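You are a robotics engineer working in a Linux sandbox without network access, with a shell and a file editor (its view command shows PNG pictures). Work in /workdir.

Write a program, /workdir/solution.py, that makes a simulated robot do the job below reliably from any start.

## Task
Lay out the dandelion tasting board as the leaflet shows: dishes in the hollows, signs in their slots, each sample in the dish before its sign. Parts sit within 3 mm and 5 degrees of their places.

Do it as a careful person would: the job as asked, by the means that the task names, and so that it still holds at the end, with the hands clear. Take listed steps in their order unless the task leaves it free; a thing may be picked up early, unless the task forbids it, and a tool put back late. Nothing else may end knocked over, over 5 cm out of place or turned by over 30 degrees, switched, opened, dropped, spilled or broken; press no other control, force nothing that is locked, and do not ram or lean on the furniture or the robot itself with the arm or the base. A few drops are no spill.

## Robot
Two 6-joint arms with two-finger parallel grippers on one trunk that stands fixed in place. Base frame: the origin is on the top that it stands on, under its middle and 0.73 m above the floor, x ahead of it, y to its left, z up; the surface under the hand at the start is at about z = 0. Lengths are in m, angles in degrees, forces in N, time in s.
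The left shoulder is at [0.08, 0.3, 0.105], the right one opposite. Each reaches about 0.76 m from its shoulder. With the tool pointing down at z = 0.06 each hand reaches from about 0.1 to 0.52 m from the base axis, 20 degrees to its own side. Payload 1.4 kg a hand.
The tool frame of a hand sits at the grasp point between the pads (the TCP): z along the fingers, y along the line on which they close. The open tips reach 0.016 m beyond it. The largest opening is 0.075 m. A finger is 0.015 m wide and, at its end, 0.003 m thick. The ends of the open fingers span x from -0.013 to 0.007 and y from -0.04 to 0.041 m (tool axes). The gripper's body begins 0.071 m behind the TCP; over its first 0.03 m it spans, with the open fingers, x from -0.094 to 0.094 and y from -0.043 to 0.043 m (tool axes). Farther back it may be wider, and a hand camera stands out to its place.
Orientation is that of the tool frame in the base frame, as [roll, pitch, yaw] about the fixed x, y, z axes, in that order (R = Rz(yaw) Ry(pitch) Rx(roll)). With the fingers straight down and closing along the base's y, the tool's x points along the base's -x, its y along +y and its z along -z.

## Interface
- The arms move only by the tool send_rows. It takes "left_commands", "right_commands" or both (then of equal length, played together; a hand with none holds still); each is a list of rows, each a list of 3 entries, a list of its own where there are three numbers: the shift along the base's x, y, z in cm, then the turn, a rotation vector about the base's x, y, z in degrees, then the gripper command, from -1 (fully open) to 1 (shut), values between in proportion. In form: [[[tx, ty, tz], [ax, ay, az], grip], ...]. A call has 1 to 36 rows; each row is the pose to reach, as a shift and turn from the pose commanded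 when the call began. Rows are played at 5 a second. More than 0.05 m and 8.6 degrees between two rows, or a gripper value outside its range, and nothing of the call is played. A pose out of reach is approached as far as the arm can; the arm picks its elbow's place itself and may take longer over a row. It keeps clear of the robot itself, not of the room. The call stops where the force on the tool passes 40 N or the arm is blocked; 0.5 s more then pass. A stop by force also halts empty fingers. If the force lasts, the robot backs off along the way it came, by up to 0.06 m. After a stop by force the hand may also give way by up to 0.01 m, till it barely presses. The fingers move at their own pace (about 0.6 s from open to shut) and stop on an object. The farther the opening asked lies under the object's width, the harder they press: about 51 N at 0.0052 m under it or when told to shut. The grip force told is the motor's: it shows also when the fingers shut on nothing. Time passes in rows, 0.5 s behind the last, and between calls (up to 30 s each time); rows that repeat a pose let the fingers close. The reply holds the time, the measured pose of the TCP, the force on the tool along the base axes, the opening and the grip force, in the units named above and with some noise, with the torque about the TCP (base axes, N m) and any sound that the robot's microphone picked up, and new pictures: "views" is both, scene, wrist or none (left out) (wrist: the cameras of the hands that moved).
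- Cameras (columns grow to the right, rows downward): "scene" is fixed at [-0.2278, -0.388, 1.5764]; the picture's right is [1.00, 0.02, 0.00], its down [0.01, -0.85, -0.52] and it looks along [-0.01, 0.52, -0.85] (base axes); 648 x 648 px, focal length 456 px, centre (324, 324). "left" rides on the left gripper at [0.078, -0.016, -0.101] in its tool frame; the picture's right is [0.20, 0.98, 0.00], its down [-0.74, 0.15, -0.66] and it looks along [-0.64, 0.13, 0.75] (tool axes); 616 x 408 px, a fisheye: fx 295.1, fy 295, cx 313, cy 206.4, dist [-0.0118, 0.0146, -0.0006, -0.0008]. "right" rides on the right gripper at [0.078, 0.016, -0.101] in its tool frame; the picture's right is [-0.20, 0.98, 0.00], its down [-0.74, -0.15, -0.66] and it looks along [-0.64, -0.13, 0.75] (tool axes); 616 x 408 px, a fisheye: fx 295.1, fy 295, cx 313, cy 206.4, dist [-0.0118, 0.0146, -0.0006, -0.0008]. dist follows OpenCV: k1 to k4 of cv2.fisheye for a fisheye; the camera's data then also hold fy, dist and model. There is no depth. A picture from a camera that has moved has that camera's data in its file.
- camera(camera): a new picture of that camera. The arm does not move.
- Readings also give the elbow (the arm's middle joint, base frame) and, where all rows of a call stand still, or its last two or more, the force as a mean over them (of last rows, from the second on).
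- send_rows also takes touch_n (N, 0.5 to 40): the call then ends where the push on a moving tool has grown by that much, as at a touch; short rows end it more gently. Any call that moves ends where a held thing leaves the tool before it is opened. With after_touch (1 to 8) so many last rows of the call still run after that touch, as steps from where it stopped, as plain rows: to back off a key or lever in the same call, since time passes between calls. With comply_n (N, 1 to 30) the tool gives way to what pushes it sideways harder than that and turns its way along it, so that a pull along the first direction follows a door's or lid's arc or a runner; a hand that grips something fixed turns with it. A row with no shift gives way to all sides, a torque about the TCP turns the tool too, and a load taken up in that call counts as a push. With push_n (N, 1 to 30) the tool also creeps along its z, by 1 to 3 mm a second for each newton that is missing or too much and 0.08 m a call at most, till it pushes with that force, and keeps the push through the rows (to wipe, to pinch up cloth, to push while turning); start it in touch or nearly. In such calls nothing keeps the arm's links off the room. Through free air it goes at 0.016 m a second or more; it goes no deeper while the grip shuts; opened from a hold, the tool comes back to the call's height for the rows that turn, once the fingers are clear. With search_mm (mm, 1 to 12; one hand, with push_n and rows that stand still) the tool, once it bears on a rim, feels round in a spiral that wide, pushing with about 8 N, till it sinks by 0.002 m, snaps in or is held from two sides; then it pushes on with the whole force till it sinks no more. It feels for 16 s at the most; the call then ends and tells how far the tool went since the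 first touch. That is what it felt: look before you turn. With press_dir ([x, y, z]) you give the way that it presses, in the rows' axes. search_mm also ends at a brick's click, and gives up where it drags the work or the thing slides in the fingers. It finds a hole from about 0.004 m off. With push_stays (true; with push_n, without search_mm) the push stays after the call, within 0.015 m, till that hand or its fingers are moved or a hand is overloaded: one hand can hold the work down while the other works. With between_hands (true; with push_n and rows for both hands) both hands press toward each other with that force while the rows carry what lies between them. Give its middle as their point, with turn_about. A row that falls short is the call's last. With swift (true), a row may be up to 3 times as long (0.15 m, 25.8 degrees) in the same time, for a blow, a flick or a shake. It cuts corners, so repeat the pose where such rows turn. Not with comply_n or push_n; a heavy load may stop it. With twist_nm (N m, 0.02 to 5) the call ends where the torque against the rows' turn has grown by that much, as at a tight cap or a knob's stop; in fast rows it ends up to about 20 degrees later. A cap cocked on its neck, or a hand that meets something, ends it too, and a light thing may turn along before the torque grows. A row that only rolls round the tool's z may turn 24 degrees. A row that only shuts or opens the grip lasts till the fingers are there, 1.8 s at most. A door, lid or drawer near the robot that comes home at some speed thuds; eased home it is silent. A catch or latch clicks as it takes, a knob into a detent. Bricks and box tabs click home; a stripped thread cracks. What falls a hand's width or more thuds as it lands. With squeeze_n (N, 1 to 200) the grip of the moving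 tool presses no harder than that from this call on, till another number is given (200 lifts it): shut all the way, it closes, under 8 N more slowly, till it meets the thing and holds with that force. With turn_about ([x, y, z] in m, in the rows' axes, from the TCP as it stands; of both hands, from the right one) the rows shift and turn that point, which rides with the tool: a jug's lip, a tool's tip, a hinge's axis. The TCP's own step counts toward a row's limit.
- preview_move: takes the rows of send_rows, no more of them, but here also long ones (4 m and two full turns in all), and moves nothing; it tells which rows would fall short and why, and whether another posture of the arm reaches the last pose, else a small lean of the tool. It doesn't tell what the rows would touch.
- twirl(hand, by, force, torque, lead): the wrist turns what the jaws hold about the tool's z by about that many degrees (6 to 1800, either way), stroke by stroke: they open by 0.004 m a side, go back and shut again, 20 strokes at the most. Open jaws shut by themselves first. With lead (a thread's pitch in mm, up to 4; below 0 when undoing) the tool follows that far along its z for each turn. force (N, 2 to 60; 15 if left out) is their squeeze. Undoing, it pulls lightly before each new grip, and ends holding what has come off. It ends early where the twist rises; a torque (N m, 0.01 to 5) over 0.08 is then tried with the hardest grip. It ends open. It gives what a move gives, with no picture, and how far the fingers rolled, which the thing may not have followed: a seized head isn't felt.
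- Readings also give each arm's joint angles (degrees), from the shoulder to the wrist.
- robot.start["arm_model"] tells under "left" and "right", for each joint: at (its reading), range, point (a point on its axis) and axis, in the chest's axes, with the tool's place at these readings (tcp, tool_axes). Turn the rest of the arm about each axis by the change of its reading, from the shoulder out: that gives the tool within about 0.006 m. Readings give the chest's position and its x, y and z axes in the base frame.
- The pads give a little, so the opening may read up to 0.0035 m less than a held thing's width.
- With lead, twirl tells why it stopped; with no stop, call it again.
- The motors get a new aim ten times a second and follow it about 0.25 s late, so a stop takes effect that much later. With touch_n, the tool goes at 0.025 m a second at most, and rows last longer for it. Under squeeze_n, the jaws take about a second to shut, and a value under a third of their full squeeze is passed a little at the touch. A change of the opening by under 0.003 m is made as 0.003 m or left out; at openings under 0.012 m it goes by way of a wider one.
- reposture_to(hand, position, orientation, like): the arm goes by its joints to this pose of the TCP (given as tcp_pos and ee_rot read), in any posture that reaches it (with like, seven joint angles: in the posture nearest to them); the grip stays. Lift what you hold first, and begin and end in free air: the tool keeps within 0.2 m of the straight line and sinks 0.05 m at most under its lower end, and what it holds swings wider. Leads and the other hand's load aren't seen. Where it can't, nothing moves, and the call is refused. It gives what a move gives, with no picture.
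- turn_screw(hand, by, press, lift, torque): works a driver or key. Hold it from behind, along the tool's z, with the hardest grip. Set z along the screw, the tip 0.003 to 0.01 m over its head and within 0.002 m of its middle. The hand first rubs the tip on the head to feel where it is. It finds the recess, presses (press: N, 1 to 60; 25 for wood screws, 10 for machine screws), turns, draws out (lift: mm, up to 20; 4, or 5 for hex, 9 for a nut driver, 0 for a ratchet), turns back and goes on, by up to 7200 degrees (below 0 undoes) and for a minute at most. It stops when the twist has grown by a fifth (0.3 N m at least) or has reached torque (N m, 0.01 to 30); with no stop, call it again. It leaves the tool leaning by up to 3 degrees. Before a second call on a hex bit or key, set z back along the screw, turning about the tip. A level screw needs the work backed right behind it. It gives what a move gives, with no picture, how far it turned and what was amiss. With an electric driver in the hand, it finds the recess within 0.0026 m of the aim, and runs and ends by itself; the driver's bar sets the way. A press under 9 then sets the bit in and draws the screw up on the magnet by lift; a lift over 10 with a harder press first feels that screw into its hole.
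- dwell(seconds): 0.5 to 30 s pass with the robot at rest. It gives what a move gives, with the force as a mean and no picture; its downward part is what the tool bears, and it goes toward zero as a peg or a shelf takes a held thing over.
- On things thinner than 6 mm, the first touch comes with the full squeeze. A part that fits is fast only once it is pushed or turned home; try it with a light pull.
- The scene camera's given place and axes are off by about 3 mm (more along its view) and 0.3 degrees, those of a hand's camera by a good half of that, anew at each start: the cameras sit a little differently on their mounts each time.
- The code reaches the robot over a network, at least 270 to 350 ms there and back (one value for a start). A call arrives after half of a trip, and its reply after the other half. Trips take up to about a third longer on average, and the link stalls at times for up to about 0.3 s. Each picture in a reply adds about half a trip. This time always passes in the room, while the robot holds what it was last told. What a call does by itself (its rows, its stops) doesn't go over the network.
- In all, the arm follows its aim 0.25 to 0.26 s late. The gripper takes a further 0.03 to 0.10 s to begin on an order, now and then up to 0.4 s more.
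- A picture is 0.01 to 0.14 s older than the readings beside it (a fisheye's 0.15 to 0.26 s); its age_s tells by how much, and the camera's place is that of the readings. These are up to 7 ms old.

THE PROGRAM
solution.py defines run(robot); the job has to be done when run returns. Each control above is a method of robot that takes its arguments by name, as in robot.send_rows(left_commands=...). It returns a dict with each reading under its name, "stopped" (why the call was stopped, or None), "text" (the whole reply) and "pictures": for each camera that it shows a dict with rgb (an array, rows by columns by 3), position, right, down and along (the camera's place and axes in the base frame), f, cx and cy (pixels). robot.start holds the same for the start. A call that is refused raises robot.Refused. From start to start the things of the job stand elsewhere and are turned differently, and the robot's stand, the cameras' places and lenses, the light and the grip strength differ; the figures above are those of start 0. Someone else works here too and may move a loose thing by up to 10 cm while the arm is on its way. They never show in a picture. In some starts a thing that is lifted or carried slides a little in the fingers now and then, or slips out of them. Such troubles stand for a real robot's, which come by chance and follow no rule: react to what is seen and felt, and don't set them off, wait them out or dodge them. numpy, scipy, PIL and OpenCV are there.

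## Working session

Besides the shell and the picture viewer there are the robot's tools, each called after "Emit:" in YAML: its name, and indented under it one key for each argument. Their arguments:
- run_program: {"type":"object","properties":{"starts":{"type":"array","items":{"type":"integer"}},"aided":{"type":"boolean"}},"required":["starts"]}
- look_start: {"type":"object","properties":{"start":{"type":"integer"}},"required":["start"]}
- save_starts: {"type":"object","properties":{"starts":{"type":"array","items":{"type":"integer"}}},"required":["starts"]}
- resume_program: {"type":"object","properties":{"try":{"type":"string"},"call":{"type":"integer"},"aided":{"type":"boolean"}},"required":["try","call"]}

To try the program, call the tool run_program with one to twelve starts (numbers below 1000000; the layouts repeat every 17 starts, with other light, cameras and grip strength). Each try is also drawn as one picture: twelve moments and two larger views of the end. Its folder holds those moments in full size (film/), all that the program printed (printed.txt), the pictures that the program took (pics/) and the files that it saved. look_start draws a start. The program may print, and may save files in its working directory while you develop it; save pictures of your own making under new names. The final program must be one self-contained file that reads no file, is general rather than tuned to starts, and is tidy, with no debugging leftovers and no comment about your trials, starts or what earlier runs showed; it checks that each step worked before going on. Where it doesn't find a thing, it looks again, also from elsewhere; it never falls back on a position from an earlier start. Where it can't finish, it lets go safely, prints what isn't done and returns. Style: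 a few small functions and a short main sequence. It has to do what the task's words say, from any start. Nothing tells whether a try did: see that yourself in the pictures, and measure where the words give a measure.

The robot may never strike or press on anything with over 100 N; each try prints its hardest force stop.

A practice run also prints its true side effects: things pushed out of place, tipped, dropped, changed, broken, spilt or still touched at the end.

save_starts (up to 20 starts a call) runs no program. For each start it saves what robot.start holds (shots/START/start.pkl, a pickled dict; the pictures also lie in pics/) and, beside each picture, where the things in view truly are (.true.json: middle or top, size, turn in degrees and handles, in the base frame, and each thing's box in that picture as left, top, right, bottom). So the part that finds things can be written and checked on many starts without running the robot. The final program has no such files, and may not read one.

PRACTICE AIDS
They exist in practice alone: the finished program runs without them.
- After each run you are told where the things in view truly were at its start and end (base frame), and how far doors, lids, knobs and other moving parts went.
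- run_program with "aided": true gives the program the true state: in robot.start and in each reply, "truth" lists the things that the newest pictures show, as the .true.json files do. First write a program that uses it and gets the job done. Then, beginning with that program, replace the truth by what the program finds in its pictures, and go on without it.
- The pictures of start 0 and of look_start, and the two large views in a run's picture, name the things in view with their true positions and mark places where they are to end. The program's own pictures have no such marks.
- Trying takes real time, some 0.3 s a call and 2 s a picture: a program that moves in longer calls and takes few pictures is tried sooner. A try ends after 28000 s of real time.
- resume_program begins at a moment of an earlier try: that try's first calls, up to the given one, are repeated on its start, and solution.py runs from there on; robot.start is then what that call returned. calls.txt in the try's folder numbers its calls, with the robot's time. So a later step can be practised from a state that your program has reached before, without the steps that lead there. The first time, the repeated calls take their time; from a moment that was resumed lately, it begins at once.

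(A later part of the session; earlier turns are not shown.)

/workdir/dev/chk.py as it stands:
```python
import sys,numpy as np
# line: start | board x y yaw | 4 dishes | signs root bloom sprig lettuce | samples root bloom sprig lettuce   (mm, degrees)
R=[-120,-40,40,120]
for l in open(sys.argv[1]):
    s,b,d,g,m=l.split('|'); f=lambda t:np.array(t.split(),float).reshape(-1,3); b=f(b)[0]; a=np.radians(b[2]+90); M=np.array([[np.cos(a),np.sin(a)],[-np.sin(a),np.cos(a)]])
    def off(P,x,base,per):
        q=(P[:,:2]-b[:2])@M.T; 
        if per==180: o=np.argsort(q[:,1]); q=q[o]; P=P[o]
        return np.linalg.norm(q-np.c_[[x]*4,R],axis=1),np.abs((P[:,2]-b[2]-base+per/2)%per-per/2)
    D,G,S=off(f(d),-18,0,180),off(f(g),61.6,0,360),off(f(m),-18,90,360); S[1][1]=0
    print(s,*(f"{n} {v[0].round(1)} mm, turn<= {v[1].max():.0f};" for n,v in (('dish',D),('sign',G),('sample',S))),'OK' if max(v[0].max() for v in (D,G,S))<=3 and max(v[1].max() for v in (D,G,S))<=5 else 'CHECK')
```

```bash
cd /workdir; sed -n 980,1428p solution.py
```

```text
        self.board, self.holder = Thing('board', BOARD), Thing('holder', HOLDER)
        self.dishes = [Thing(f'dish for the {name}', DISH, None, KINDS['dish'], shift(HOLLOW_X, y, HOLLOW_FLOOR))
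                       for name, y in ROWS.items()]
        self.signs = [Thing(f'{name} sign', SIGNS[name], None, KINDS['sign'], shift(SLOT_X, y, SLOT_FLOOR))
                      for name, y in ROWS.items()]
        self.samples = [Thing(name, shape, None, KINDS[name], shift(HOLLOW_X, ROWS[name], DISH_FLOOR))
                        for name, shape in SAMPLES.items()]
        self.parts = self.dishes + self.signs + self.samples

    def others(self, thing):
        return [t for t in self.parts + [self.board, self.holder] if t is not thing and t.pose is not None]

    def obstacles(self, part):
        """What the hand must not touch. Around a dish or a sample, the board ends at the floor of its hollows."""
        sunk = 0 if part in self.signs else BOARD_TOP - HOLLOW_FLOOR
        board = Thing('board', BOARD, shift(z=-sunk) @ self.board.pose)
        return [t for t in self.others(part) if t is not self.board] + [board] + ROBOT

    def dish_under(self, part, pose):
        dishes = [dish for dish in self.dishes if dish.pose is not None and dish.covers(pose)]
        return dishes[0] if dishes and part in self.samples else None

    def go(self, goal):
        """Travel to a tool pose and take a picture there."""
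        leaflet = Thing('leaflet', LEAFLET, self.board.pose)
        load = apply(self.held, self.load.shape.corners) if self.load else np.zeros((0, 3))
        return travel(self.arm, goal, self.others(self.load) + [leaflet] + ROBOT, load)

    def follow(self, base, pose):
        """Give the board or the holder a new pose; what stands on it goes along."""
        for part in self.parts:
            if part is not self.load and part.pose is not None and base.covers(part.pose):
                part.pose = pose @ inv(base.pose) @ part.pose
        base.pose = pose

    def survey(self, twist):
        """Calibrate the arm and find the board, the parts and the holder that the signs stand in."""
        pictures = [self.arm.swing(view) for view in overviews(self.arm, twist)]
        self.board.pose = calibrate(self.arm, pictures)
        for part in self.parts:
            part.pose = next((seen.pose for seen in self.level_fits(part, pictures)), None)
        for sign in self.signs:
            if sign.pose is None:
                self.find(sign)
        poses = np.array([sign.pose for sign in self.signs])
        self.holder.pose = level(poses.mean(0))
        self.signs.sort(key=lambda sign: apply(inv(self.holder.pose), sign.pose[:3, 3])[0])
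        return True

    def sweep(self, twist):
        """Look over the whole table again, also for a board that has been moved."""
        self.arm.gap = WIDEST
        pictures = [self.go(view) for view in overviews(self.arm, twist, 16)]
        rough = search(pictures, BOARD, 0, self.board.pose[:2, 3], 0.13)[0][1]
        seen = max((fit([picture], BOARD, rough, (15, 15, 1, 0.3, 0.3, 5), (), (18, 12, 8, 5, 3, 2))
                    for picture in pictures), key=lambda seen: seen.count)
        if seen.support > 0.5:
            self.follow(self.board, level(seen.pose))
            self.board_lost = False
        return pictures

    def sight_place(self, part, picture):
        """A part's place as it appears from here, which takes up what the calibration misses.

        That of a sample is told by its dish, and lies halfway between the middles of dish and hollow.
        """
        def sight(thing, reaches):
            return fit([picture], thing.shape, thing.pose, (4, 4, 1, 0.3, 0.3, 1), self.others(thing), reaches)

        seen = sight(self.board, (12, 8, 5, 3, 2))
        if seen.support > 0.55:
            self.follow(self.board, level(seen.pose))
        dish = self.dish_under(part, self.board.pose @ part.place)
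        seen = sight(dish, (6, 4, 3, 2)) if dish else seen
        if seen.support <= (0.8 if dish else 0.55):
            self.board_lost = True
            raise Trouble(f'the place of the {part.name} is no longer where it was')
        if not dish:
            return seen.pose @ part.place
        hollow = seen.pose @ inv(dish.pose) @ self.board.pose @ part.place
        return between(hollow, seen.pose @ shift(z=DISH_FLOOR - HOLLOW_FLOOR), 0.5)

    def rough_poses(self, part, pictures, pattern, height, centre, radius):
        """Matches of a search pattern, apart from those that are taken by a twin of the part."""
        twins = [t.pose for t in self.others(part) if t.shape is part.shape]
        return [(score, pose) for score, pose in search(pictures, pattern, height, centre, radius, 6)
                if score > (0.17 if pattern is DISH else 0.45)
                and all(norm((pose - twin)[:2, 3]) > 0.035 for twin in twins)]

    def level_fits(self, part, pictures, centre=MIDDLE, radius=EVERYWHERE):
        """Fits of a part that rests level on the table or on the board, the likeliest first."""
        def level_fit(picture, pose):
            return either_way(part, picture, pose,
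                              lambda start: self.refit(part, picture, start, 10, (16, 12, 8, 5, 3, 2)))

        rated = []
        for height, on_board in ((part.kind.rest, False), (part.place[2, 3], True)):
            if not on_board or norm(self.board.pose[:2, 3] - centre) < radius + 0.19:
                for score, pose in self.rough_poses(part, pictures, part.shape, height, centre, radius):
                    if self.board.covers(pose) == on_board:
                        seen = best_of(level_fit(picture, pose) for picture in nearest(pictures, pose)[:2])
                        rated.append((score + seen.support, seen))
        return [seen for _, seen in sorted(rated, key=lambda r: -r[0]) if seen.support > LIKELY]

    def askew_fits(self, part, pictures):
        """Fits of a part that has fallen over or lies on an edge, the likeliest first."""
        shape, topple, fits = part.shape, part.kind.topple, []
        patch = Shape(shape.colour, [shape.corners], ring(4, 4, 50), ring(45, 45, 50, 44))
        pattern = patch if part in self.signs else shape
        for _, pose in self.rough_poses(part, pictures, pattern, 0.025 - shape.middle[2], MIDDLE, EVERYWHERE)[:3]:
            views = nearest(pictures, pose)[:3]
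            fits.append(either_way(part, views[0], pose, lambda start: fit(
                views, shape, tumble(views, shape, start, topple), (8, 8, 8, *np.minimum(topple, 15)),
                self.others(part), (12, 12, 8, 8, 5, 3, 2), shape.middle)))
        return sorted((seen for seen in fits if askew(part, seen.pose)), key=lambda seen: -seen.support)

    def whereabouts(self, part, twist):
        """Poses that a lost part may have, after a look over the whole table; askew ones only if they fit better."""
        pictures = self.sweep(twist)
        fits = self.level_fits(part, pictures)
        least = max([LIKELY] + [seen.support for seen in fits])
        return [seen.pose for seen in [seen for seen in self.askew_fits(part, pictures) if seen.support > least] + fits]

    def refit(self, part, picture, pose, yaw=10, reaches=(12, 8, 5, 3, 2)):
        """Fit a resting part. One picture tells too little about the height of a sample or of a fallen sign."""
        spread = (8, 8, 0.5, 0.5, 0.5, yaw) if part in self.samples else (8, 8, 2, 1.5, 1.5, yaw)
        if fallen_sign(part, pose):
            spread = (0.5, 0.5, 0.5, 1.5, 1.5, 1.5)
        seen = fit([picture], part.shape, pose, spread, self.others(part), reaches)
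        return seen._replace(pose=flattened(part, seen.pose))

    def spot(self, part, picture, guess, least):
        """The part's pose if this picture shows it near the guess, with at least this support."""
        seen = self.refit(part, picture, guess)
        fits = [seen] if seen.support > least else self.level_fits(part, [picture], guess[:2, 3], 0.07)
        return next((seen.pose for seen in fits if seen.support > least), None)

    def find(self, part):
        """Look for a part where it was last seen, else all over the table. Gives the picture."""
        if self.board_lost:
            self.sweep(0)
        before = part.pose
        guesses = [] if before is None else [before]
        for least, twist in ((SURE, 0), (0.62, 12), (LIKELY, None)):
            for guess in guesses[:4]:
                self.arm.gap = WIDEST
                picture = self.go(view_of(self.arm, guess @ shift(z=part.shape.middle[2])))
                pose = self.spot(part, picture, guess, least)
                if pose is not None:
                    if self.in_holder(part, before) and not askew(part, pose):
                        self.follow(self.holder, level(pose @ inv(before) @ self.holder.pose))
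                    part.pose = pose
                    return picture
            part.pose = None
            if twist is not None:
                guesses = self.whereabouts(part, twist)
        raise Trouble(f'the {part.name} is not to be seen')

    def in_holder(self, part, pose):
        known = pose is not None and self.holder.pose is not None
        return part in self.signs and known and pose[2, 2] > 0.95 and self.holder.covers(pose)

    def in_place(self, part, tolerance):
        """Find a part and tell whether it is in its place."""
        picture = self.find(part)
        pose = part.pose
        if apart(pose, self.board.pose @ part.place)[0] > 0.012 or askew(part, pose):
            return False
        place = self.sight_place(part, picture)
        part.pose = pose
        local = min((inv(place) @ pose @ turn(2, rad(angle)) for angle in range(0, 360, part.kind.period)),
                    key=lambda local: abs(heading(local)))
        if part in self.samples:
            off = norm(local[:2, 3] / MM - SEEMS_LYING[part.name])
            return off < tolerance and (abs(heading(local)) < 1.7 * tolerance or part.name == 'bloom')
        corners = part.shape.corners
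        moved = (apply(local, corners) - corners) / MM
        if norm(moved.mean(0)[:2]) > 5 or abs(heading(local)) > 5 or moved[:, 2].max() > 4:
            return False
        seat = np.clip(local[:2, 3], -PLAY, PLAY) if part in self.dishes else (0, 0)
        part.pose = self.board.pose @ part.place @ shift(*seat)
        return True


# ---------------------------------------------------------------- moving things

NUDGES = [(0, 0), (1.5, 0), (-1.5, 0), (0, 1.5), (0, -1.5), (3, 0), (-3, 0)]  # mm, to feel for a hole
AIMED_AT, ACCEPTED = 2.2, 2.7  # mm that a sample may seem off its place: at first, and after some moves
PARKED = shift(BASE[0] + 0.2, BASE[1], 0.2) @ pointing(20)


def grasp_frame(bench, part):
    """The frame to grasp a part by: in a dish the fingers have room only along its walls."""
    dish = bench.dish_under(part, part.pose)
    local = inv(dish.pose) @ part.pose if dish else None
    if dish is None or part.name == 'bloom' or abs(local[0, 0]) < 0.9:
        return part.pose
    return dish.pose @ placed(local[0, 3], 0, local[2, 3] + 2.5 * MM, 180 * round(heading(local) / 180))


def take_hold(bench, part, grasp):
    """Close in on a part, looking again on the way down, and grip it."""
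    arm, guess = bench.arm, part.pose

    def look_again(picture):
        seen = bench.refit(part, picture, guess, 2)
        if seen.support < 0.45 or apart(seen.pose, guess)[0] > 0.012:
            raise Trouble(f'the {part.name} is no longer where it was')
        part.pose = seen.pose
        return grasp_frame(bench, part) @ grasp.tool

    arm.gap = grasp.gap
    part.tried.append(grasp.tilt)
    tool = look_again(bench.go(above(arm, grasp_frame(bench, part) @ grasp.tool, 0.06)))
    tool = look_again(arm.settle(shift(z=CLEAR) @ tool, 1))
    for learn, lag in ((0.6, 8), (0.3, 6), (0, 5)):
        tool = look_again(arm.settle(tool, learn))
        if arm.held_up() > lag * MM:
            raise Trouble(f'the fingers do not get down beside the {part.name}')
        if apart(arm.pose(), tool)[0] < 2 * MM:
            break
    arm.grip(0, part.kind.squeeze)
    picture = arm.look()
    if part in bench.samples:
        part.pose = fit([picture], part.shape, part.pose, (1.5, 8, 0.5, 0.5, 0.5, 10), bench.others(part)).pose
    bench.load, bench.grasp, bench.held = part, grasp, inv(arm.pose()) @ part.pose
    bench.source, bench.taken_at = part.pose, arm.pose()
    if not holds(bench):
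        raise Trouble(f'the {part.name} is not between the fingers')
    if part not in bench.samples:
        bench.held = squared(bench.held, 1)  # the pads square a part that has flat sides


def holds(bench):
    width = bench.grasp.width if bench.load else np.inf
    return bench.arm.gap == 0 and 0.6 * width - 2 * MM < bench.arm.opening() < width + 6 * MM


def sight_load(bench, picture):
    """The pose of the held part in the tool's frame, for it may slide in the fingers."""
    part, tool = bench.load, bench.arm.pose()
    if not holds(bench):
        raise Trouble(f'the {part.name} has left the fingers')

    def slid(down, pitch):
        held = shift(z=0.01 + down) @ turn(1, rad(pitch)) @ shift(z=-0.01) @ bench.held
        return fit([picture], part.shape, tool @ held, (2.5, 1.5, 2.5, 1, 2.5, 1.5), bench.others(part),
                   pivot=apply(inv(held), (0, 0, 0.01)))

    seen = slid(0, 0)
    if seen.support < 0.65:
        best = best_of(slid(down, pitch) for down in (0, 5 * MM) for pitch in (-30, -15, 0, 15, 30))
        if best.support > seen.support + 0.2:
            seen, bench.held = best, inv(tool) @ best.pose
    if seen.support < 0.45:
        raise Trouble(f'the {part.name} has shifted in the fingers')
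    part.pose = seen.pose
    return inv(tool) @ seen.pose


def rise(arm, height):
    """Go straight up out of whatever the hand is in, then on to a height above where it was."""
    start = arm.pose_at(arm.aim)
    if arm.reaches(shift(z=CLEAR) @ start):
        arm.slide(shift(z=CLEAR) @ start)
    arm.slide(above(arm, start, height), 0.02)


def carry_to(bench, goal):
    """Lift the held part and lower it to a goal, steering by what the camera sees."""
    arm, part = bench.arm, bench.load
    spin = inv(bench.board.pose @ part.place) @ goal
    home = norm(spin[:3, 3]) < 0.1 * MM
    spin = shift(*MM * np.array(SEEMS_HELD.get(part.name, (0, 0)))) @ spin

    def aim(picture):
        held = sight_load(bench, picture)
        return (bench.sight_place(part, picture) @ spin if home else goal) @ inv(held)

    def hover(tool, height, offset):
        for learn in (0.6, 0.5, 0.4, 0.4):
            tool = aim(arm.settle(offset @ shift(z=height) @ tool, learn))
            if arm.held_up() > 5 * MM:
                raise Trouble(f'something is in the way of the {part.name}')
            if norm((arm.pose() - offset @ tool)[:2, 3]) < 0.9 * MM:
                break
        return tool

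    def sinks(nudge, tool):
        offset = shift(*MM * np.array(nudge))
        tool = hover(tool, part.kind.depth + 3 * MM, offset)
        arm.settle(offset @ shift(z=-3 * MM) @ tool, 0)
        return (arm.pose() - tool)[2, 3] < 0.55 * part.kind.depth

    rise(arm, 0.08 if part in bench.signs else 0.065)
    tool = aim(bench.go(above(arm, goal @ inv(bench.held), 0.07 if part in bench.signs else 0.05)))
    tool = aim(arm.settle(shift(z=part.kind.depth + 0.01) @ tool, 1))
    if home and part in bench.samples:
        tool = hover(tool, part.kind.depth + 3 * MM, np.eye(4))
        hover(tool, (4 if part.name == 'lettuce' else 1) * MM, np.eye(4))
    elif not home and not bench.in_holder(part, goal):
        arm.settle(tool, 0)
    elif not any(sinks(nudge, tool) for nudge in NUDGES):
        raise Trouble(f'the {part.name} does not go in')
    part.pose = bench.board.pose @ part.place if home else goal


def let_go(bench):
    """Open the fingers a little and rise; where a dish's walls stop them, try again higher up."""
    arm, part = bench.arm, bench.load
    tight = part and bench.dish_under(part, part.pose)
    for _ in range(4 if part else 0):
        gap = min(arm.opening() + (3 if tight else 6) * MM, WIDEST)
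        arm.grip(gap)
        if not tight or arm.opening() > gap - 0.6 * MM:
            break
        arm.grip(0, part.kind.squeeze)
        arm.settle(shift(z=2.5 * MM) @ arm.pose_at(arm.aim), 0)
    bench.load = None
    rise(arm, 0.065)


def holder_goal(bench, signs, home):
    """The free pose, a few centimetres from home at most, in which the holder's signs are best reached."""
    holder = bench.holder
    wrists = [inv(holder.pose) @ shift(z=CLEAR) @ sign.pose @ grasps_of(sign)[0].tool @ shift(*-HAND) for sign in signs]

    def is_free(goal):
        ways = [apply(between(holder.pose, goal, share), footprint(HOLDER.corners)) for share in (0.5, 1)]
        return clearance(np.vstack(ways), [thing for thing in bench.others(holder) if thing not in signs]) > 8 * MM

    goals = [home @ placed(x, y, 0, yaw) for yaw in range(-20, 21, 5)
             for x, y, _ in grid(range(-36, 37, 6), range(-36, 37, 6), [0]) if np.hypot(x, y) < 0.037]
    goals.sort(key=lambda goal: max(norm((goal @ wrist)[:3, 3] - BASE) for wrist in wrists))
    return next(filter(is_free, goals), home)


def within_reach(arm, sign):
    return any(arm.reaches(shift(z=CLEAR) @ inward(sign.pose @ grasp.tool, -4 * MM))
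               for grasp in grasps_of(sign).values() if grasp.tilt < 35)


def draw_holder(bench, home):
    """If some sign is hard to reach, draw the holder a little closer by its nearest sign."""
    arm, holder = bench.arm, bench.holder
    signs = [sign for sign in bench.signs if bench.in_holder(sign, sign.pose)]
    if all(within_reach(arm, sign) for sign in signs):
        return True
    sign = min(signs, key=lambda sign: norm(sign.pose[:2, 3] - BASE[:2]))
    bench.find(sign)
    picks = usable(arm, sign.kind, sign.pose, grasps_of(sign), bench.obstacles(sign))
    if not picks:
        raise Trouble('the signs are out of reach')
    goal = holder_goal(bench, signs, home)
    take_hold(bench, sign, grasps_of(sign)[pairs(picks, picks)[0][1]])
    start = arm.pose()
    try:
        for _ in range(2):
            arm.settle(goal @ inv(holder.pose) @ start, 0, 0.004)
        arm.settle(level(arm.pose() @ inv(start)) @ start, 0)
    finally:
        bench.follow(holder, level(arm.pose() @ inv(start) @ holder.pose))
        sign.pose = arm.pose() @ bench.held
        let_go(bench)
    sign.tried.pop()
    return True


def move(bench, part):
    """Take a part to its place, or to a spot from which the next grasp can."""
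    start, place = grasp_frame(bench, part), bench.board.pose @ part.place
    if part in bench.samples and not bench.dish_under(part, place):
        raise Trouble(f'there is no dish for the {part.name}')
    grasp, frame, goal = plan(bench.arm, part, start, place, bench.obstacles(part))
    part.pose = part.pose @ inv(start) @ frame
    take_hold(bench, part, grasp)
    carry_to(bench, goal)
    let_go(bench)
    part.tried.pop()


def put_back(bench, by_sight):
    """Take the load back to where it came from."""
    arm, tool = bench.arm, bench.taken_at
    if by_sight:
        return carry_to(bench, bench.source)
    rise(arm, 0.065)
    bench.go(above(arm, tool, 0.06))
    arm.settle(shift(z=CLEAR) @ tool, 1)
    arm.settle(shift(z=2 * MM) @ tool, 0)
    bench.load.pose = bench.source


def recover(bench, trouble):
    """Put back what the hand still holds, and bring the hand up."""
    print('Trying again:', trouble)
    part = bench.load
    for by_sight in (True, False):
        with contextlib.suppress(Trouble):
            if holds(bench):
                put_back(bench, by_sight)
            break
    lost = part and not holds(bench)
    with contextlib.suppress(Trouble):
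        let_go(bench)
    if lost:
        part.pose = None


def attempt(bench, step, *args):
    """Take a step and give its result; after a trouble, recover and give None."""
    try:
        return step(*args)
    except Trouble as trouble:
        recover(bench, trouble)


def lay(bench, part, moves=7):
    """Move a part, at most so many times, until a look shows it in its place. Tells if it does."""
    for left in range(moves, -1, -1):
        done = attempt(bench, bench.in_place, part, AIMED_AT if left > 4 else ACCEPTED)
        if done or part.pose is None:
            return done
        if left and done is not None:
            attempt(bench, move, bench, part)
    return False


def lay_out(bench):
    """Lay the dishes, the signs and the samples, then look at each once more. Gives those not in place."""
    for dish in bench.dishes:
        lay(bench, dish)
    home = bench.holder.pose
    for _ in range(4):
        if attempt(bench, draw_holder, bench, home):
            break
    for part in bench.signs + bench.samples:
        lay(bench, part)
    return [part for part in bench.parts if not lay(bench, part, moves=2)]


def run(robot):
    bench = Bench(Arm(robot))
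    if not any(attempt(bench, bench.survey, twist) for twist in (0, 12, -6)):
        print('Nothing is laid out: the board or a sign is not to be found.')
        return
    undone = lay_out(bench)
    attempt(bench, bench.go, PARKED)
    print('Not in its place: ' + ', '.join(part.name for part in undone) if undone else 'The board is laid out.')
```

Emit:
run_program:
  starts: [180,181,182,183,184,185,186,187,188,189]

```text
start 180: the program ran to its end; ended at 1081 s after 328 calls; force stops 0; side effects: none; picture: runs/025_start180/film.png
truly, at the start (base frame, m): tasting board middle [0.393, 0.368, 0.013], turned -94.0 degrees; tasting dish middle [0.294, 0.607, 0.011], turned -90.0 degrees; lettuce sign middle [0.399, 0.025, 0.038], turned -92.0 degrees; tasting dish middle [0.305, 0.687, 0.011], turned -105.0 degrees; leaf sign middle [0.457, 0.083, 0.038], turned -92.0 degrees; dandelion leaf sprig middle [0.231, 0.448, 0.01], turned -55.0 degrees; tasting dish middle [0.423, 0.593, 0.011], turned -87.0 degrees; flower sign middle [0.455, 0.023, 0.038], turned -92.0 degrees; dandelion bloom middle [0.311, 0.084, 0.009], turned -102.0 degrees; tasting dish middle [0.469, 0.712, 0.011], turned -70.0 degrees; root sign middle [0.401, 0.085, 0.038], turned -92.0 degrees; root stick middle [0.226, 0.324, 0.01], turned 90.0 degrees; mill hopper middle [0.452, -0.205, 0.023], turned -90.0 degrees; grounds drawer middle [0.298, -0.196, 0.024], turned -86.0 degrees; burr spindle middle [0.447, -0.505, 0.073], turned -90.0 degrees; tasting leaflet middle [0.612, 0.387, 0.133], turned -88.0 degrees
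truly, at the end (base frame, m): tasting board middle [0.393, 0.368, 0.013], turned -94.0 degrees; tasting dish middle [0.367, 0.25, 0.031], turned -94.0 degrees; lettuce sign middle [0.464, 0.483, 0.042], turned -94.0 degrees; lettuce heart middle [0.384, 0.49, 0.038], turned -5.0 degrees; tasting dish middle [0.378, 0.41, 0.031], turned -94.0 degrees; leaf sign middle [0.458, 0.403, 0.042], turned -95.0 degrees; dandelion leaf sprig middle [0.379, 0.409, 0.034], turned -5.0 degrees; tasting dish middle [0.372, 0.33, 0.031], turned -94.0 degrees; flower sign middle [0.451, 0.324, 0.042], turned -94.0 degrees; dandelion bloom middle [0.37, 0.329, 0.033], turned 19.0 degrees; tasting dish middle [0.384, 0.489, 0.031], turned -95.0 degrees; root sign middle [0.446, 0.244, 0.042], turned -94.0 degrees; root stick middle [0.368, 0.25, 0.034], turned -4.0 degrees; mill hopper middle [0.452, -0.205, 0.023], turned -90.0 degrees; grounds drawer middle [0.298, -0.196, 0.024], turned -86.0 degrees; burr spindle middle [0.447, -0.505, 0.073], turned -90.0 degrees
Not in its place: dish for the root

start 181: the program ran to its end; ended at 1177 s after 348 calls; force stops 0; side effects: none; picture: runs/025_start181/film.png
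truly, at the start (base frame, m): tasting board middle [0.399, 0.362, 0.013], turned -92.0 degrees; tasting dish middle [0.306, 0.596, 0.011], turned -82.0 degrees; lettuce sign middle [0.431, 0.032, 0.038], turned -65.0 degrees; lettuce heart middle [0.236, 0.042, 0.014], turned -12.0 degrees; tasting dish middle [0.303, 0.708, 0.011], turned -128.0 degrees; leaf sign middle [0.457, 0.11, 0.038], turned -65.0 degrees; dandelion leaf sprig middle [0.237, 0.459, 0.01], turned -120.0 degrees; tasting dish middle [0.433, 0.59, 0.011], turned -92.0 degrees; flower sign middle [0.482, 0.056, 0.038], turned -65.0 degrees; tasting dish middle [0.551, 0.674, 0.011], turned -86.0 degrees; root sign middle [0.406, 0.087, 0.038], turned -65.0 degrees; root stick middle [0.248, 0.248, 0.01], turned 88.0 degrees; mill hopper middle [0.452, -0.205, 0.023], turned -90.0 degrees; grounds drawer middle [0.298, -0.196, 0.024], turned -86.0 degrees; burr spindle middle [0.447, -0.505, 0.073], turned -90.0 degrees; spindle holder middle [0.447, -0.505, 0.01], turned -90.0 degrees
truly, at the end (base frame, m): tasting board middle [0.399, 0.362, 0.013], turned -92.0 degrees; tasting dish middle [0.375, 0.243, 0.031], turned -92.0 degrees; lettuce sign middle [0.465, 0.479, 0.042], turned -92.0 degrees; lettuce heart middle [0.384, 0.483, 0.038], turned -4.0 degrees; tasting dish middle [0.382, 0.403, 0.031], turned -92.0 degrees; leaf sign middle [0.461, 0.4, 0.042], turned -92.0 degrees; dandelion leaf sprig middle [0.383, 0.403, 0.034], turned -2.0 degrees; tasting dish middle [0.38, 0.323, 0.031], turned -92.0 degrees; flower sign middle [0.459, 0.32, 0.042], turned -92.0 degrees; dandelion bloom middle [0.379, 0.322, 0.033], turned 68.0 degrees; tasting dish middle [0.385, 0.483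, 0.031], turned -93.0 degrees; root sign middle [0.455, 0.24, 0.042], turned -92.0 degrees; root stick middle [0.377, 0.243, 0.034], turned -2.0 degrees; mill hopper middle [0.452, -0.205, 0.023], turned -90.0 degrees; grounds drawer middle [0.298, -0.196, 0.024], turned -86.0 degrees; burr spindle middle [0.447, -0.505, 0.073], turned -90.0 degrees
The board is laid out.

start 182: the program ran to its end; ended at 1111 s after 330 calls; force stops 0; side effects: none; picture: runs/025_start182/film.png
truly, at the start (base frame, m): tasting board middle [0.385, 0.225, 0.013], turned -91.0 degrees; tasting dish middle [0.188, 0.427, 0.011], turned -53.0 degrees; lettuce sign middle [0.493, -0.112, 0.038], turned -70.0 degrees; lettuce heart middle [0.157, 0.04, 0.014], turned 19.0 degrees; tasting dish middle [0.302, 0.527, 0.011], turned -83.0 degrees; leaf sign middle [0.525, -0.036, 0.038], turned -70.0 degrees; dandelion leaf sprig middle [0.254, 0.285, 0.01], turned -94.0 degrees; tasting dish middle [0.415, 0.443, 0.011], turned -90.0 degrees; flower sign middle [0.545, -0.092, 0.038], turned -70.0 degrees; dandelion bloom middle [0.284, -0.001, 0.009], turned -57.0 degrees; tasting dish middle [0.449, 0.521, 0.011], turned -97.0 degrees; root sign middle [0.472, -0.055, 0.038], turned -70.0 degrees; root stick middle [0.214, 0.155, 0.01], turned 103.0 degrees; mill hopper middle [0.452, -0.355, 0.023], turned -90.0 degrees; spindle cap middle [0.377, -0.235, 0.009], turned -90.0 degrees; grounds drawer middle [0.298, -0.346, 0.024], turned -86.0 degrees
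truly, at the end (base frame, m): tasting board middle [0.386, 0.225, 0.013], turned -91.0 degrees; tasting dish middle [0.364, 0.105, 0.031], turned -91.0 degrees; lettuce sign middle [0.45, 0.343, 0.042], turned -92.0 degrees; lettuce heart middle [0.37, 0.345, 0.038], turned -1.0 degrees; tasting dish middle [0.366, 0.185, 0.031], turned -91.0 degrees; leaf sign middle [0.449, 0.263, 0.042], turned -92.0 degrees; dandelion leaf sprig middle [0.368, 0.266, 0.034], turned -1.0 degrees; tasting dish middle [0.368, 0.265, 0.031], turned -91.0 degrees; flower sign middle [0.445, 0.183, 0.042], turned -91.0 degrees; dandelion bloom middle [0.366, 0.186, 0.033], turned -83.0 degrees; tasting dish middle [0.371, 0.345, 0.031], turned -92.0 degrees; root sign middle [0.445, 0.103, 0.042], turned -91.0 degrees; root stick middle [0.363, 0.105, 0.034], turned -2.0 degrees; mill hopper middle [0.452, -0.355, 0.023], turned -90.0 degrees; spindle cap middle [0.377, -0.235, 0.009], turned -90.0 degrees; grounds drawer middle [0.298, -0.346, 0.024], turned -86.0 degrees
The board is laid out.

start 183: the program ran to its end; ended at 1062 s after 316 calls; force stops 0; side effects: none; picture: runs/025_start183/film.png
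truly, at the start (base frame, m): tasting board middle [0.426, 0.321, 0.013], turned -90.0 degrees; tasting dish middle [0.197, 0.527, 0.011], turned -116.0 degrees; lettuce sign middle [0.384, 0.041, 0.038], turned -102.0 degrees; lettuce heart middle [0.237, 0.032, 0.014], turned -8.0 degrees; tasting dish middle [0.266, 0.626, 0.011], turned -84.0 degrees; leaf sign middle [0.452, 0.088, 0.038], turned -102.0 degrees; dandelion leaf sprig middle [0.303, 0.455, 0.01], turned -93.0 degrees; tasting dish middle [0.431, 0.551, 0.011], turned -78.0 degrees; flower sign middle [0.439, 0.029, 0.038], turned -102.0 degrees; dandelion bloom middle [0.227, 0.197, 0.009], turned -99.0 degrees; tasting dish middle [0.521, 0.633, 0.011], turned -86.0 degrees; root sign middle [0.397, 0.1, 0.038], turned -102.0 degrees; root stick middle [0.288, 0.221, 0.01], turned 73.0 degrees; mill hopper middle [0.452, -0.255, 0.023], turned -90.0 degrees; grounds drawer middle [0.298, -0.246, 0.024], turned -86.0 degrees; spindle cap middle [0.377, -0.135, 0.009], turned -90.0 degrees
truly, at the end (base frame, m): tasting board middle [0.426, 0.321, 0.013], turned -90.0 degrees; tasting dish middle [0.407, 0.281, 0.031], turned -90.0 degrees; lettuce sign middle [0.487, 0.441, 0.042], turned -90.0 degrees; lettuce heart middle [0.406, 0.442, 0.038], turned 0.0 degrees; tasting dish middle [0.407, 0.201, 0.031], turned -90.0 degrees; leaf sign middle [0.486, 0.36, 0.042], turned -90.0 degrees; dandelion leaf sprig middle [0.407, 0.361, 0.034], turned 1.0 degrees; tasting dish middle [0.408, 0.361, 0.031], turned -90.0 degrees; flower sign middle [0.488, 0.281, 0.042], turned -90.0 degrees; dandelion bloom middle [0.409, 0.282, 0.033], turned -155.0 degrees; tasting dish middle [0.407, 0.441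, 0.031], turned -91.0 degrees; root sign middle [0.487, 0.2, 0.042], turned -90.0 degrees; root stick middle [0.407, 0.201, 0.034], turned 0.0 degrees; mill hopper middle [0.452, -0.255, 0.023], turned -90.0 degrees; grounds drawer middle [0.298, -0.246, 0.024], turned -86.0 degrees; spindle cap middle [0.377, -0.135, 0.009], turned -90.0 degrees
The board is laid out.

start 184: the program ran to its end; ended at 962 s after 284 calls; force stops 0; side effects: none; picture: runs/025_start184/film.png
truly, at the start (base frame, m): tasting board middle [0.388, 0.361, 0.013], turned -89.0 degrees; tasting dish middle [0.226, 0.596, 0.011], turned -69.0 degrees; lettuce sign middle [0.393, 0.033, 0.038], turned -85.0 degrees; lettuce heart middle [0.206, 0.09, 0.014], turned -9.0 degrees; tasting dish middle [0.302, 0.704, 0.011], turned -100.0 degrees; leaf sign middle [0.444, 0.097, 0.038], turned -85.0 degrees; dandelion leaf sprig middle [0.239, 0.464, 0.01], turned -85.0 degrees; tasting dish middle [0.506, 0.612, 0.011], turned -91.0 degrees; flower sign middle [0.449, 0.037, 0.038], turned -85.0 degrees; dandelion bloom middle [0.296, 0.109, 0.009], turned -129.0 degrees; tasting dish middle [0.375, 0.618, 0.011], turned -98.0 degrees; root sign middle [0.389, 0.092, 0.038], turned -85.0 degrees; root stick middle [0.226, 0.344, 0.01], turned 114.0 degrees; mill hopper middle [0.452, -0.205, 0.023], turned -90.0 degrees; grounds drawer middle [0.298, -0.196, 0.024], turned -86.0 degrees; burr spindle middle [0.447, -0.505, 0.073], turned -90.0 degrees
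truly, at the end (base frame, m): tasting board middle [0.388, 0.361, 0.013], turned -89.0 degrees; tasting dish middle [0.371, 0.242, 0.031], turned -89.0 degrees; lettuce sign middle [0.447, 0.482, 0.042], turned -89.0 degrees; lettuce heart middle [0.367, 0.482, 0.038], turned 0.0 degrees; tasting dish middle [0.369, 0.402, 0.031], turned 91.0 degrees; leaf sign middle [0.448, 0.403, 0.042], turned -89.0 degrees; dandelion leaf sprig middle [0.367, 0.402, 0.034], turned 1.0 degrees; tasting dish middle [0.369, 0.481, 0.031], turned -89.0 degrees; flower sign middle [0.45, 0.322, 0.042], turned -89.0 degrees; dandelion bloom middle [0.37, 0.321, 0.033], turned -12.0 degrees; tasting dish middle [0.37, 0.321, 0.031], turned -89.0 degrees; root sign middle [0.452, 0.243, 0.042], turned -89.0 degrees; root stick middle [0.37, 0.241, 0.034], turned 1.0 degrees; mill hopper middle [0.452, -0.205, 0.023], turned -90.0 degrees; grounds drawer middle [0.298, -0.196, 0.024], turned -86.0 degrees; burr spindle middle [0.447, -0.505, 0.073], turned -90.0 degrees
Trying again: the arm does not reach that far
The board is laid out.

start 185: the program ran to its end; ended at 1039 s after 312 calls; force stops 0; side effects: none; picture: runs/025_start185/film.png
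truly, at the start (base frame, m): tasting board middle [0.393, 0.376, 0.013], turned -90.0 degrees; tasting dish middle [0.178, 0.565, 0.011], turned -84.0 degrees; lettuce sign middle [0.432, 0.022, 0.038], turned -70.0 degrees; lettuce heart middle [0.291, 0.035, 0.014], turned 26.0 degrees; tasting dish middle [0.294, 0.655, 0.011], turned -106.0 degrees; leaf sign middle [0.464, 0.098, 0.038], turned -70.0 degrees; dandelion leaf sprig middle [0.19, 0.424, 0.01], turned -52.0 degrees; tasting dish middle [0.464, 0.606, 0.011], turned -83.0 degrees; flower sign middle [0.485, 0.042, 0.038], turned -70.0 degrees; dandelion bloom middle [0.284, 0.12, 0.009], turned -122.0 degrees; tasting dish middle [0.516, 0.71, 0.011], turned -58.0 degrees; root sign middle [0.412, 0.079, 0.038], turned -70.0 degrees; root stick middle [0.261, 0.323, 0.01], turned 83.0 degrees; mill hopper middle [0.452, -0.205, 0.023], turned -90.0 degrees; grounds drawer middle [0.298, -0.196, 0.024], turned -86.0 degrees; burr spindle middle [0.447, -0.505, 0.073], turned -90.0 degrees
truly, at the end (base frame, m): tasting board middle [0.393, 0.376, 0.013], turned -90.0 degrees; tasting dish middle [0.375, 0.256, 0.031], turned -90.0 degrees; lettuce sign middle [0.455, 0.497, 0.042], turned -90.0 degrees; lettuce heart middle [0.374, 0.497, 0.038], turned 0.0 degrees; tasting dish middle [0.375, 0.336, 0.031], turned -90.0 degrees; leaf sign middle [0.455, 0.416, 0.042], turned -90.0 degrees; dandelion leaf sprig middle [0.376, 0.416, 0.034], turned 0.0 degrees; tasting dish middle [0.376, 0.416, 0.031], turned -90.0 degrees; flower sign middle [0.455, 0.336, 0.042], turned -90.0 degrees; dandelion bloom middle [0.375, 0.337, 0.033], turned -6.0 degrees; tasting dish middle [0.375, 0.497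, 0.031], turned -90.0 degrees; root sign middle [0.454, 0.256, 0.042], turned -90.0 degrees; root stick middle [0.377, 0.257, 0.034], turned 0.0 degrees; mill hopper middle [0.452, -0.205, 0.023], turned -90.0 degrees; grounds drawer middle [0.298, -0.196, 0.024], turned -86.0 degrees; burr spindle middle [0.447, -0.505, 0.073], turned -90.0 degrees
The board is laid out.

start 186: the program ran to its end; ended at 1099 s after 320 calls; force stops 0; side effects: none; picture: runs/025_start186/film.png
truly, at the start (base frame, m): tasting board middle [0.403, 0.32, 0.013], turned -93.0 degrees; tasting dish middle [0.283, 0.552, 0.011], turned -83.0 degrees; lettuce sign middle [0.389, 0.045, 0.038], turned -90.0 degrees; lettuce heart middle [0.241, 0.012, 0.014], turned 20.0 degrees; tasting dish middle [0.276, 0.664, 0.011], turned -94.0 degrees; leaf sign middle [0.445, 0.105, 0.038], turned -90.0 degrees; dandelion leaf sprig middle [0.24, 0.412, 0.01], turned -79.0 degrees; tasting dish middle [0.485, 0.545, 0.011], turned -85.0 degrees; flower sign middle [0.445, 0.045, 0.038], turned -90.0 degrees; dandelion bloom middle [0.315, 0.09, 0.009], turned -106.0 degrees; tasting dish middle [0.468, 0.663, 0.011], turned -95.0 degrees; root sign middle [0.389, 0.105, 0.038], turned -90.0 degrees; root stick middle [0.238, 0.285, 0.01], turned 72.0 degrees; mill hopper middle [0.452, -0.255, 0.023], turned -90.0 degrees; grounds drawer middle [0.298, -0.246, 0.024], turned -86.0 degrees; spindle cap middle [0.377, -0.135, 0.009], turned -90.0 degrees
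truly, at the end (base frame, m): tasting board middle [0.403, 0.32, 0.013], turned -93.0 degrees; tasting dish middle [0.379, 0.201, 0.031], turned -93.0 degrees; lettuce sign middle [0.468, 0.437, 0.042], turned -93.0 degrees; lettuce heart middle [0.388, 0.44, 0.038], turned -1.0 degrees; tasting dish middle [0.382, 0.28, 0.031], turned -93.0 degrees; leaf sign middle [0.466, 0.357, 0.042], turned -93.0 degrees; dandelion leaf sprig middle [0.386, 0.36, 0.034], turned -2.0 degrees; tasting dish middle [0.385, 0.361, 0.031], turned -93.0 degrees; flower sign middle [0.463, 0.277, 0.042], turned -93.0 degrees; dandelion bloom middle [0.383, 0.28, 0.033], turned 19.0 degrees; tasting dish middle [0.389, 0.441, 0.031], turned -92.0 degrees; root sign middle [0.459, 0.197, 0.042], turned -92.0 degrees; root stick middle [0.38, 0.2, 0.034], turned -3.0 degrees; mill hopper middle [0.452, -0.255, 0.023], turned -90.0 degrees; grounds drawer middle [0.298, -0.246, 0.024], turned -86.0 degrees; spindle cap middle [0.377, -0.135, 0.009], turned -90.0 degrees
Trying again: the dish for the sprig is no longer where it was
The board is laid out.

start 187: the program ran to its end; ended at 1093 s after 313 calls; force stops 0; side effects: none; picture: runs/025_start187/film.png
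truly, at the start (base frame, m): tasting board middle [0.414, 0.311, 0.013], turned -81.0 degrees; tasting dish middle [0.248, 0.547, 0.011], turned -97.0 degrees; lettuce sign middle [0.438, -0.004, 0.038], turned -87.0 degrees; lettuce heart middle [0.203, 0.115, 0.014], turned 19.0 degrees; tasting dish middle [0.222, 0.635, 0.011], turned -105.0 degrees; leaf sign middle [0.491, 0.059, 0.038], turned -87.0 degrees; dandelion leaf sprig middle [0.228, 0.43, 0.01], turned -89.0 degrees; tasting dish middle [0.464, 0.556, 0.011], turned -83.0 degrees; flower sign middle [0.494, -0.001, 0.038], turned -87.0 degrees; dandelion bloom middle [0.311, 0.076, 0.009], turned -68.0 degrees; tasting dish middle [0.458, 0.67, 0.011], turned -79.0 degrees; root sign middle [0.435, 0.056, 0.038], turned -87.0 degrees; root stick middle [0.219, 0.25, 0.01], turned 72.0 degrees; mill hopper middle [0.452, -0.255, 0.023], turned -90.0 degrees; grounds drawer middle [0.298, -0.246, 0.024], turned -86.0 degrees; spindle cap middle [0.377, -0.135, 0.009], turned -90.0 degrees
truly, at the end (base frame, m): tasting board middle [0.414, 0.311, 0.013], turned -81.0 degrees; tasting dish middle [0.414, 0.19, 0.031], turned -81.0 degrees; lettuce sign middle [0.456, 0.439, 0.042], turned -81.0 degrees; lettuce heart middle [0.377, 0.427, 0.038], turned 9.0 degrees; tasting dish middle [0.402, 0.269, 0.031], turned -81.0 degrees; leaf sign middle [0.469, 0.361, 0.042], turned -81.0 degrees; dandelion leaf sprig middle [0.389, 0.349, 0.034], turned 9.0 degrees; tasting dish middle [0.39, 0.349, 0.031], turned -81.0 degrees; flower sign middle [0.481, 0.281, 0.042], turned -82.0 degrees; dandelion bloom middle [0.402, 0.269, 0.033], turned -122.0 degrees; tasting dish middle [0.379, 0.428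, 0.031], turned -80.0 degrees; root sign middle [0.494, 0.202, 0.042], turned -82.0 degrees; root stick middle [0.415, 0.19, 0.034], turned 9.0 degrees; mill hopper middle [0.452, -0.255, 0.023], turned -90.0 degrees; grounds drawer middle [0.298, -0.246, 0.024], turned -86.0 degrees; spindle cap middle [0.377, -0.135, 0.009], turned -90.0 degrees
The board is laid out.

start 188: the program ran to its end; ended at 985 s after 297 calls; force stops 0; side effects: none; picture: runs/025_start188/film.png
truly, at the start (base frame, m): tasting board middle [0.428, 0.309, 0.013], turned -86.0 degrees; tasting dish middle [0.284, 0.55, 0.011], turned -91.0 degrees; lettuce sign middle [0.419, 0.025, 0.038], turned -99.0 degrees; lettuce heart middle [0.334, 0.024, 0.014], turned -19.0 degrees; tasting dish middle [0.253, 0.646, 0.011], turned -94.0 degrees; leaf sign middle [0.484, 0.076, 0.038], turned -99.0 degrees; dandelion leaf sprig middle [0.263, 0.37, 0.01], turned -108.0 degrees; tasting dish middle [0.409, 0.545, 0.011], turned -71.0 degrees; flower sign middle [0.475, 0.017, 0.038], turned -99.0 degrees; dandelion bloom middle [0.24, 0.121, 0.009], turned -116.0 degrees; tasting dish middle [0.551, 0.603, 0.011], turned -85.0 degrees; root sign middle [0.428, 0.085, 0.038], turned -99.0 degrees; root stick middle [0.281, 0.207, 0.01], turned 95.0 degrees; mill hopper middle [0.452, -0.255, 0.023], turned -90.0 degrees; grounds drawer middle [0.298, -0.246, 0.024], turned -86.0 degrees; spindle cap middle [0.377, -0.135, 0.009], turned -90.0 degrees
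truly, at the end (base frame, m): tasting board middle [0.428, 0.309, 0.013], turned -86.0 degrees; tasting dish middle [0.417, 0.189, 0.031], turned -86.0 degrees; lettuce sign middle [0.482, 0.433, 0.042], turned -86.0 degrees; lettuce heart middle [0.401, 0.427, 0.038], turned 3.0 degrees; tasting dish middle [0.412, 0.268, 0.031], turned -86.0 degrees; leaf sign middle [0.487, 0.353, 0.042], turned -87.0 degrees; dandelion leaf sprig middle [0.406, 0.348, 0.034], turned 5.0 degrees; tasting dish middle [0.407, 0.348, 0.031], turned -87.0 degrees; flower sign middle [0.492, 0.273, 0.042], turned -86.0 degrees; dandelion bloom middle [0.412, 0.268, 0.033], turned -158.0 degrees; tasting dish middle [0.402, 0.428, 0.031], turned -87.0 degrees; root sign middle [0.496, 0.193, 0.042], turned -86.0 degrees; root stick middle [0.417, 0.189, 0.034], turned 4.0 degrees; mill hopper middle [0.452, -0.255, 0.023], turned -90.0 degrees; grounds drawer middle [0.298, -0.246, 0.024], turned -86.0 degrees; spindle cap middle [0.377, -0.135, 0.009], turned -90.0 degrees
The board is laid out.

start 189: the program ran to its end; ended at 976 s after 287 calls; force stops 0; side effects: none; picture: runs/025_start189/film.png
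truly, at the start (base frame, m): tasting board middle [0.418, 0.208, 0.013], turned -91.0 degrees; tasting dish middle [0.191, 0.443, 0.011], turned -115.0 degrees; lettuce sign middle [0.439, -0.09, 0.038], turned -100.0 degrees; lettuce heart middle [0.168, 0.025, 0.014], turned 33.0 degrees; tasting dish middle [0.29, 0.556, 0.011], turned -80.0 degrees; leaf sign middle [0.505, -0.04, 0.038], turned -100.0 degrees; dandelion leaf sprig middle [0.266, 0.282, 0.01], turned -107.0 degrees; tasting dish middle [0.404, 0.436, 0.011], turned -97.0 degrees; flower sign middle [0.494, -0.099, 0.038], turned -100.0 degrees; dandelion bloom middle [0.274, 0.066, 0.009], turned -85.0 degrees; tasting dish middle [0.439, 0.551, 0.011], turned -124.0 degrees; root sign middle [0.45, -0.031, 0.038], turned -100.0 degrees; mill hopper middle [0.452, -0.355, 0.023], turned -90.0 degrees; spindle cap middle [0.377, -0.235, 0.009], turned -90.0 degrees; grounds drawer middle [0.298, -0.346, 0.024], turned -86.0 degrees; spacer collar middle [0.287, -0.235, 0.008], turned -90.0 degrees
truly, at the end (base frame, m): tasting board middle [0.418, 0.208, 0.013], turned -91.0 degrees; tasting dish middle [0.397, 0.087, 0.031], turned -91.0 degrees; lettuce sign middle [0.482, 0.326, 0.042], turned -92.0 degrees; lettuce heart middle [0.401, 0.329, 0.038], turned -2.0 degrees; tasting dish middle [0.398, 0.168, 0.031], turned -91.0 degrees; leaf sign middle [0.48, 0.246, 0.042], turned -91.0 degrees; dandelion leaf sprig middle [0.4, 0.248, 0.034], turned -1.0 degrees; tasting dish middle [0.401, 0.248, 0.031], turned -91.0 degrees; flower sign middle [0.479, 0.166, 0.042], turned -91.0 degrees; dandelion bloom middle [0.397, 0.168, 0.033], turned -128.0 degrees; tasting dish middle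 [0.401, 0.329, 0.031], turned 89.0 degrees; root sign middle [0.476, 0.087, 0.042], turned -91.0 degrees; root stick middle [0.397, 0.088, 0.034], turned -1.0 degrees; mill hopper middle [0.452, -0.355, 0.023], turned -90.0 degrees; spindle cap middle [0.377, -0.235, 0.009], turned -90.0 degrees; grounds drawer middle [0.298, -0.346, 0.024], turned -86.0 degrees
The board is laid out.
```

```bash
cd /workdir/dev; cat > r25.txt <<E
180|393 368 -94|367 250 -94 378 410 -94 372 330 -94 384 489 -95|446 244 -94 451 324 -94 458 403 -95 464 483 -94|368 250 -4 370 329 19 379 409 -5 384 490 -5
181|399 362 -92|375 243 -92 382 403 -92 380 323 -92 385 483 -93|455 240 -92 459 320 -92 461 400 -92 465 479 -92|377 243 -2 379 322 68 383 403 -2 384 483 -4
182|386 225 -91|364 105 -91 366 185 -91 368 265 -91 371 345 -92|445 103 -91 445 183 -91 449 263 -92 450 343 -92|363 105 -2 366 186 -83 368 266 -1 370 345 -1
183|426 321 -90|407 281 -90 407 201 -90 408 361 -90 407 441 -91|487 200 -90 488 281 -90 486 360 -90 487 441 -90|407 201 0 409 282 -155 407 361 1 406 442 0
184|388 361 -89|371 242 -89 369 402 91 369 481 -89 370 321 -89|452 243 -89 450 322 -89 448 403 -89 447 482 -89|370 241 1 370 321 -12 367 402 1 367 482 0
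185|393 376 -90|375 256 -90 375 336 -90 376 416 -90 375 497 -90|454 256 -90 455 336 -90 455 416 -90 455 497 -90|377 257 0 375 337 -6 376 416 0 374 497 0
186|403 320 -93|379 201 -93 382 280 -93 385 361 -93 389 441 -92|459 197 -92 463 277 -93 466 357 -93 468 437 -93|380 200 -3 383 280 19 386 360 -2 388 440 -1
187|414 311 -81|414 190 -81 402 269 -81 390 349 -81 379 428 -80|494 202 -82 481 281 -82 469 361 -81 456 439 -81|415 190 9 402 269 -122 389 349 9 377 427 9
188|428 309 -86|417 189 -86 412 268 -86 407 348 -87 402 428 -87|496 193 -86 492 273 -86 487 353 -87 482 433 -86|417 189 4 412 268 -158 406 348 5 401 427 3
189|418 208 -91|397 87 -91 398 168 -91 401 248 -91 401 329 89|476 87 -91 479 166 -91 480 246 -91 482 326 -92|397 88 -1 397 168 -128 400 248 -1 401 329 -2
E
python3 chk.py r25.txt; cat ../runs/025_start180/printed.txt; tail -50 ../runs/025_start180/calls.txt | cut -c1-200; ls ../runs/025_start180/pics | tail -40
```

```text
180 dish [0.6 0.7 0.9 0.6] mm, turn<= 1; sign [0.1 0.7 1.  1.2] mm, turn<= 1; sample [1.4 2.3 1.2 1.2] mm, turn<= 1; OK
181 dish [1.8 0.5 0.6 0.5] mm, turn<= 1; sign [1.4 0.2 1.  0.8] mm, turn<= 0; sample [0.3 0.9 0.7 1.3] mm, turn<= 2; OK
182 dish [1.9 1.3 0.8 1. ] mm, turn<= 1; sign [1.1 2.1 1.2 1. ] mm, turn<= 1; sample [2.9 1.5 1.  0.3] mm, turn<= 1; OK
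183 dish [1. 1. 0. 1.] mm, turn<= 1; sign [1.2 0.4 1.9 0.6] mm, turn<= 0; sample [1.  1.4 1.  2.2] mm, turn<= 1; OK
184 dish [1.7 0.8 1.4 1.1] mm, turn<= 0; sign [1.  0.3 1.3 0.5] mm, turn<= 0; sample [2.1 0.8 2.7 1.6] mm, turn<= 1; OK
185 dish [0. 0. 1. 1.] mm, turn<= 0; sign [0.6 0.4 0.4 1.1] mm, turn<= 0; sample [2.2 1.  1.  1.4] mm, turn<= 0; OK
186 dish [0.3 1.4 2.1 2.3] mm, turn<= 1; sign [0.8 0.6 0.7 2.8] mm, turn<= 1; sample [1.7 1.  1.4 3.4] mm, turn<= 2; CHECK
187 dish [1.  0.6 1.3 2. ] mm, turn<= 1; sign [0.4 0.2 1.  0.2] mm, turn<= 1; sample [0.3 0.6 1.6 0.5] mm, turn<= 0; OK
188 dish [1.7 0.8 0.4 0.6] mm, turn<= 1; sign [1.9 0.5 0.4 0.9] mm, turn<= 1; sample [1.7 0.8 1.3 0.8] mm, turn<= 1; OK
189 dish [1.6 1.3 0.4 1.3] mm, turn<= 0; sign [1.5 0.9 1.  1. ] mm, turn<= 1; sample [1.  2.3 0.8 1.3] mm, turn<= 1; OK
Not in its place: dish for the root
279 935.0 s send_rows
280 937.5 s send_rows
281 937.9 s preview_move
282 938.3 s preview_move
283 941.1 s send_rows
284 945.4 s send_rows
285 950.0 s send_rows
286 952.3 s send_rows
287 953.5 s send_rows
288 955.6 s send_rows
289 957.0 s send_rows
290 959.8 s send_rows
291 964.3 s send_rows
292 968.2 s send_rows
293 972.1 s send_rows
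294 974.5 s send_rows
295 976.4 s send_rows
296 977.9 s send_rows
297 980.9 s send_rows
298 983.3 s send_rows
299 983.8 s preview_move
300 984.1 s preview_move
301 987.0 s send_rows
302 991.3 s send_rows
303 995.8 s send_rows
304 998.0 s send_rows
305 999.1 s send_rows
306 1001.2 s send_rows
307 1002.6 s send_rows
308 1005.4 s send_rows
309 1009.9 s send_rows
310 1013.9 s send_rows
311 1017.6 s send_rows
312 1021.6 s send_rows
313 1024.1 s send_rows
314 1026.0 s send_rows
315 1027.5 s send_rows
316 1030.4 s send_rows
317 1034.1 s send_rows
318 1037.9 s send_rows
319 1041.6 s send_rows
320 1047.3 s send_rows
321 1051.1 s send_rows
322 1054.8 s send_rows
323 1058.7 s send_rows
324 1062.9 s send_rows
325 1066.7 s send_rows
326 1072.3 s send_rows
327 1076.2 s send_rows
328 1080.6 s send_rows
348_left.json
348_left.png
350_left.json
350_left.png
353_left.json
353_left.png
354_left.json
354_left.png
356_left.json
356_left.png
357_left.json
357_left.png
358_left.json
358_left.png
362_left.json
362_left.png
363_left.json
363_left.png
364_left.json
364_left.png
365_left.json
365_left.png
366_left.json
366_left.png
367_left.json
367_left.png
368_left.json
368_left.png
369_left.json
369_left.png
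370_left.json
370_left.png
371_left.json
371_left.png
373_left.json
373_left.png
374_left.json
374_left.png
375_left.json
375_left.png
```

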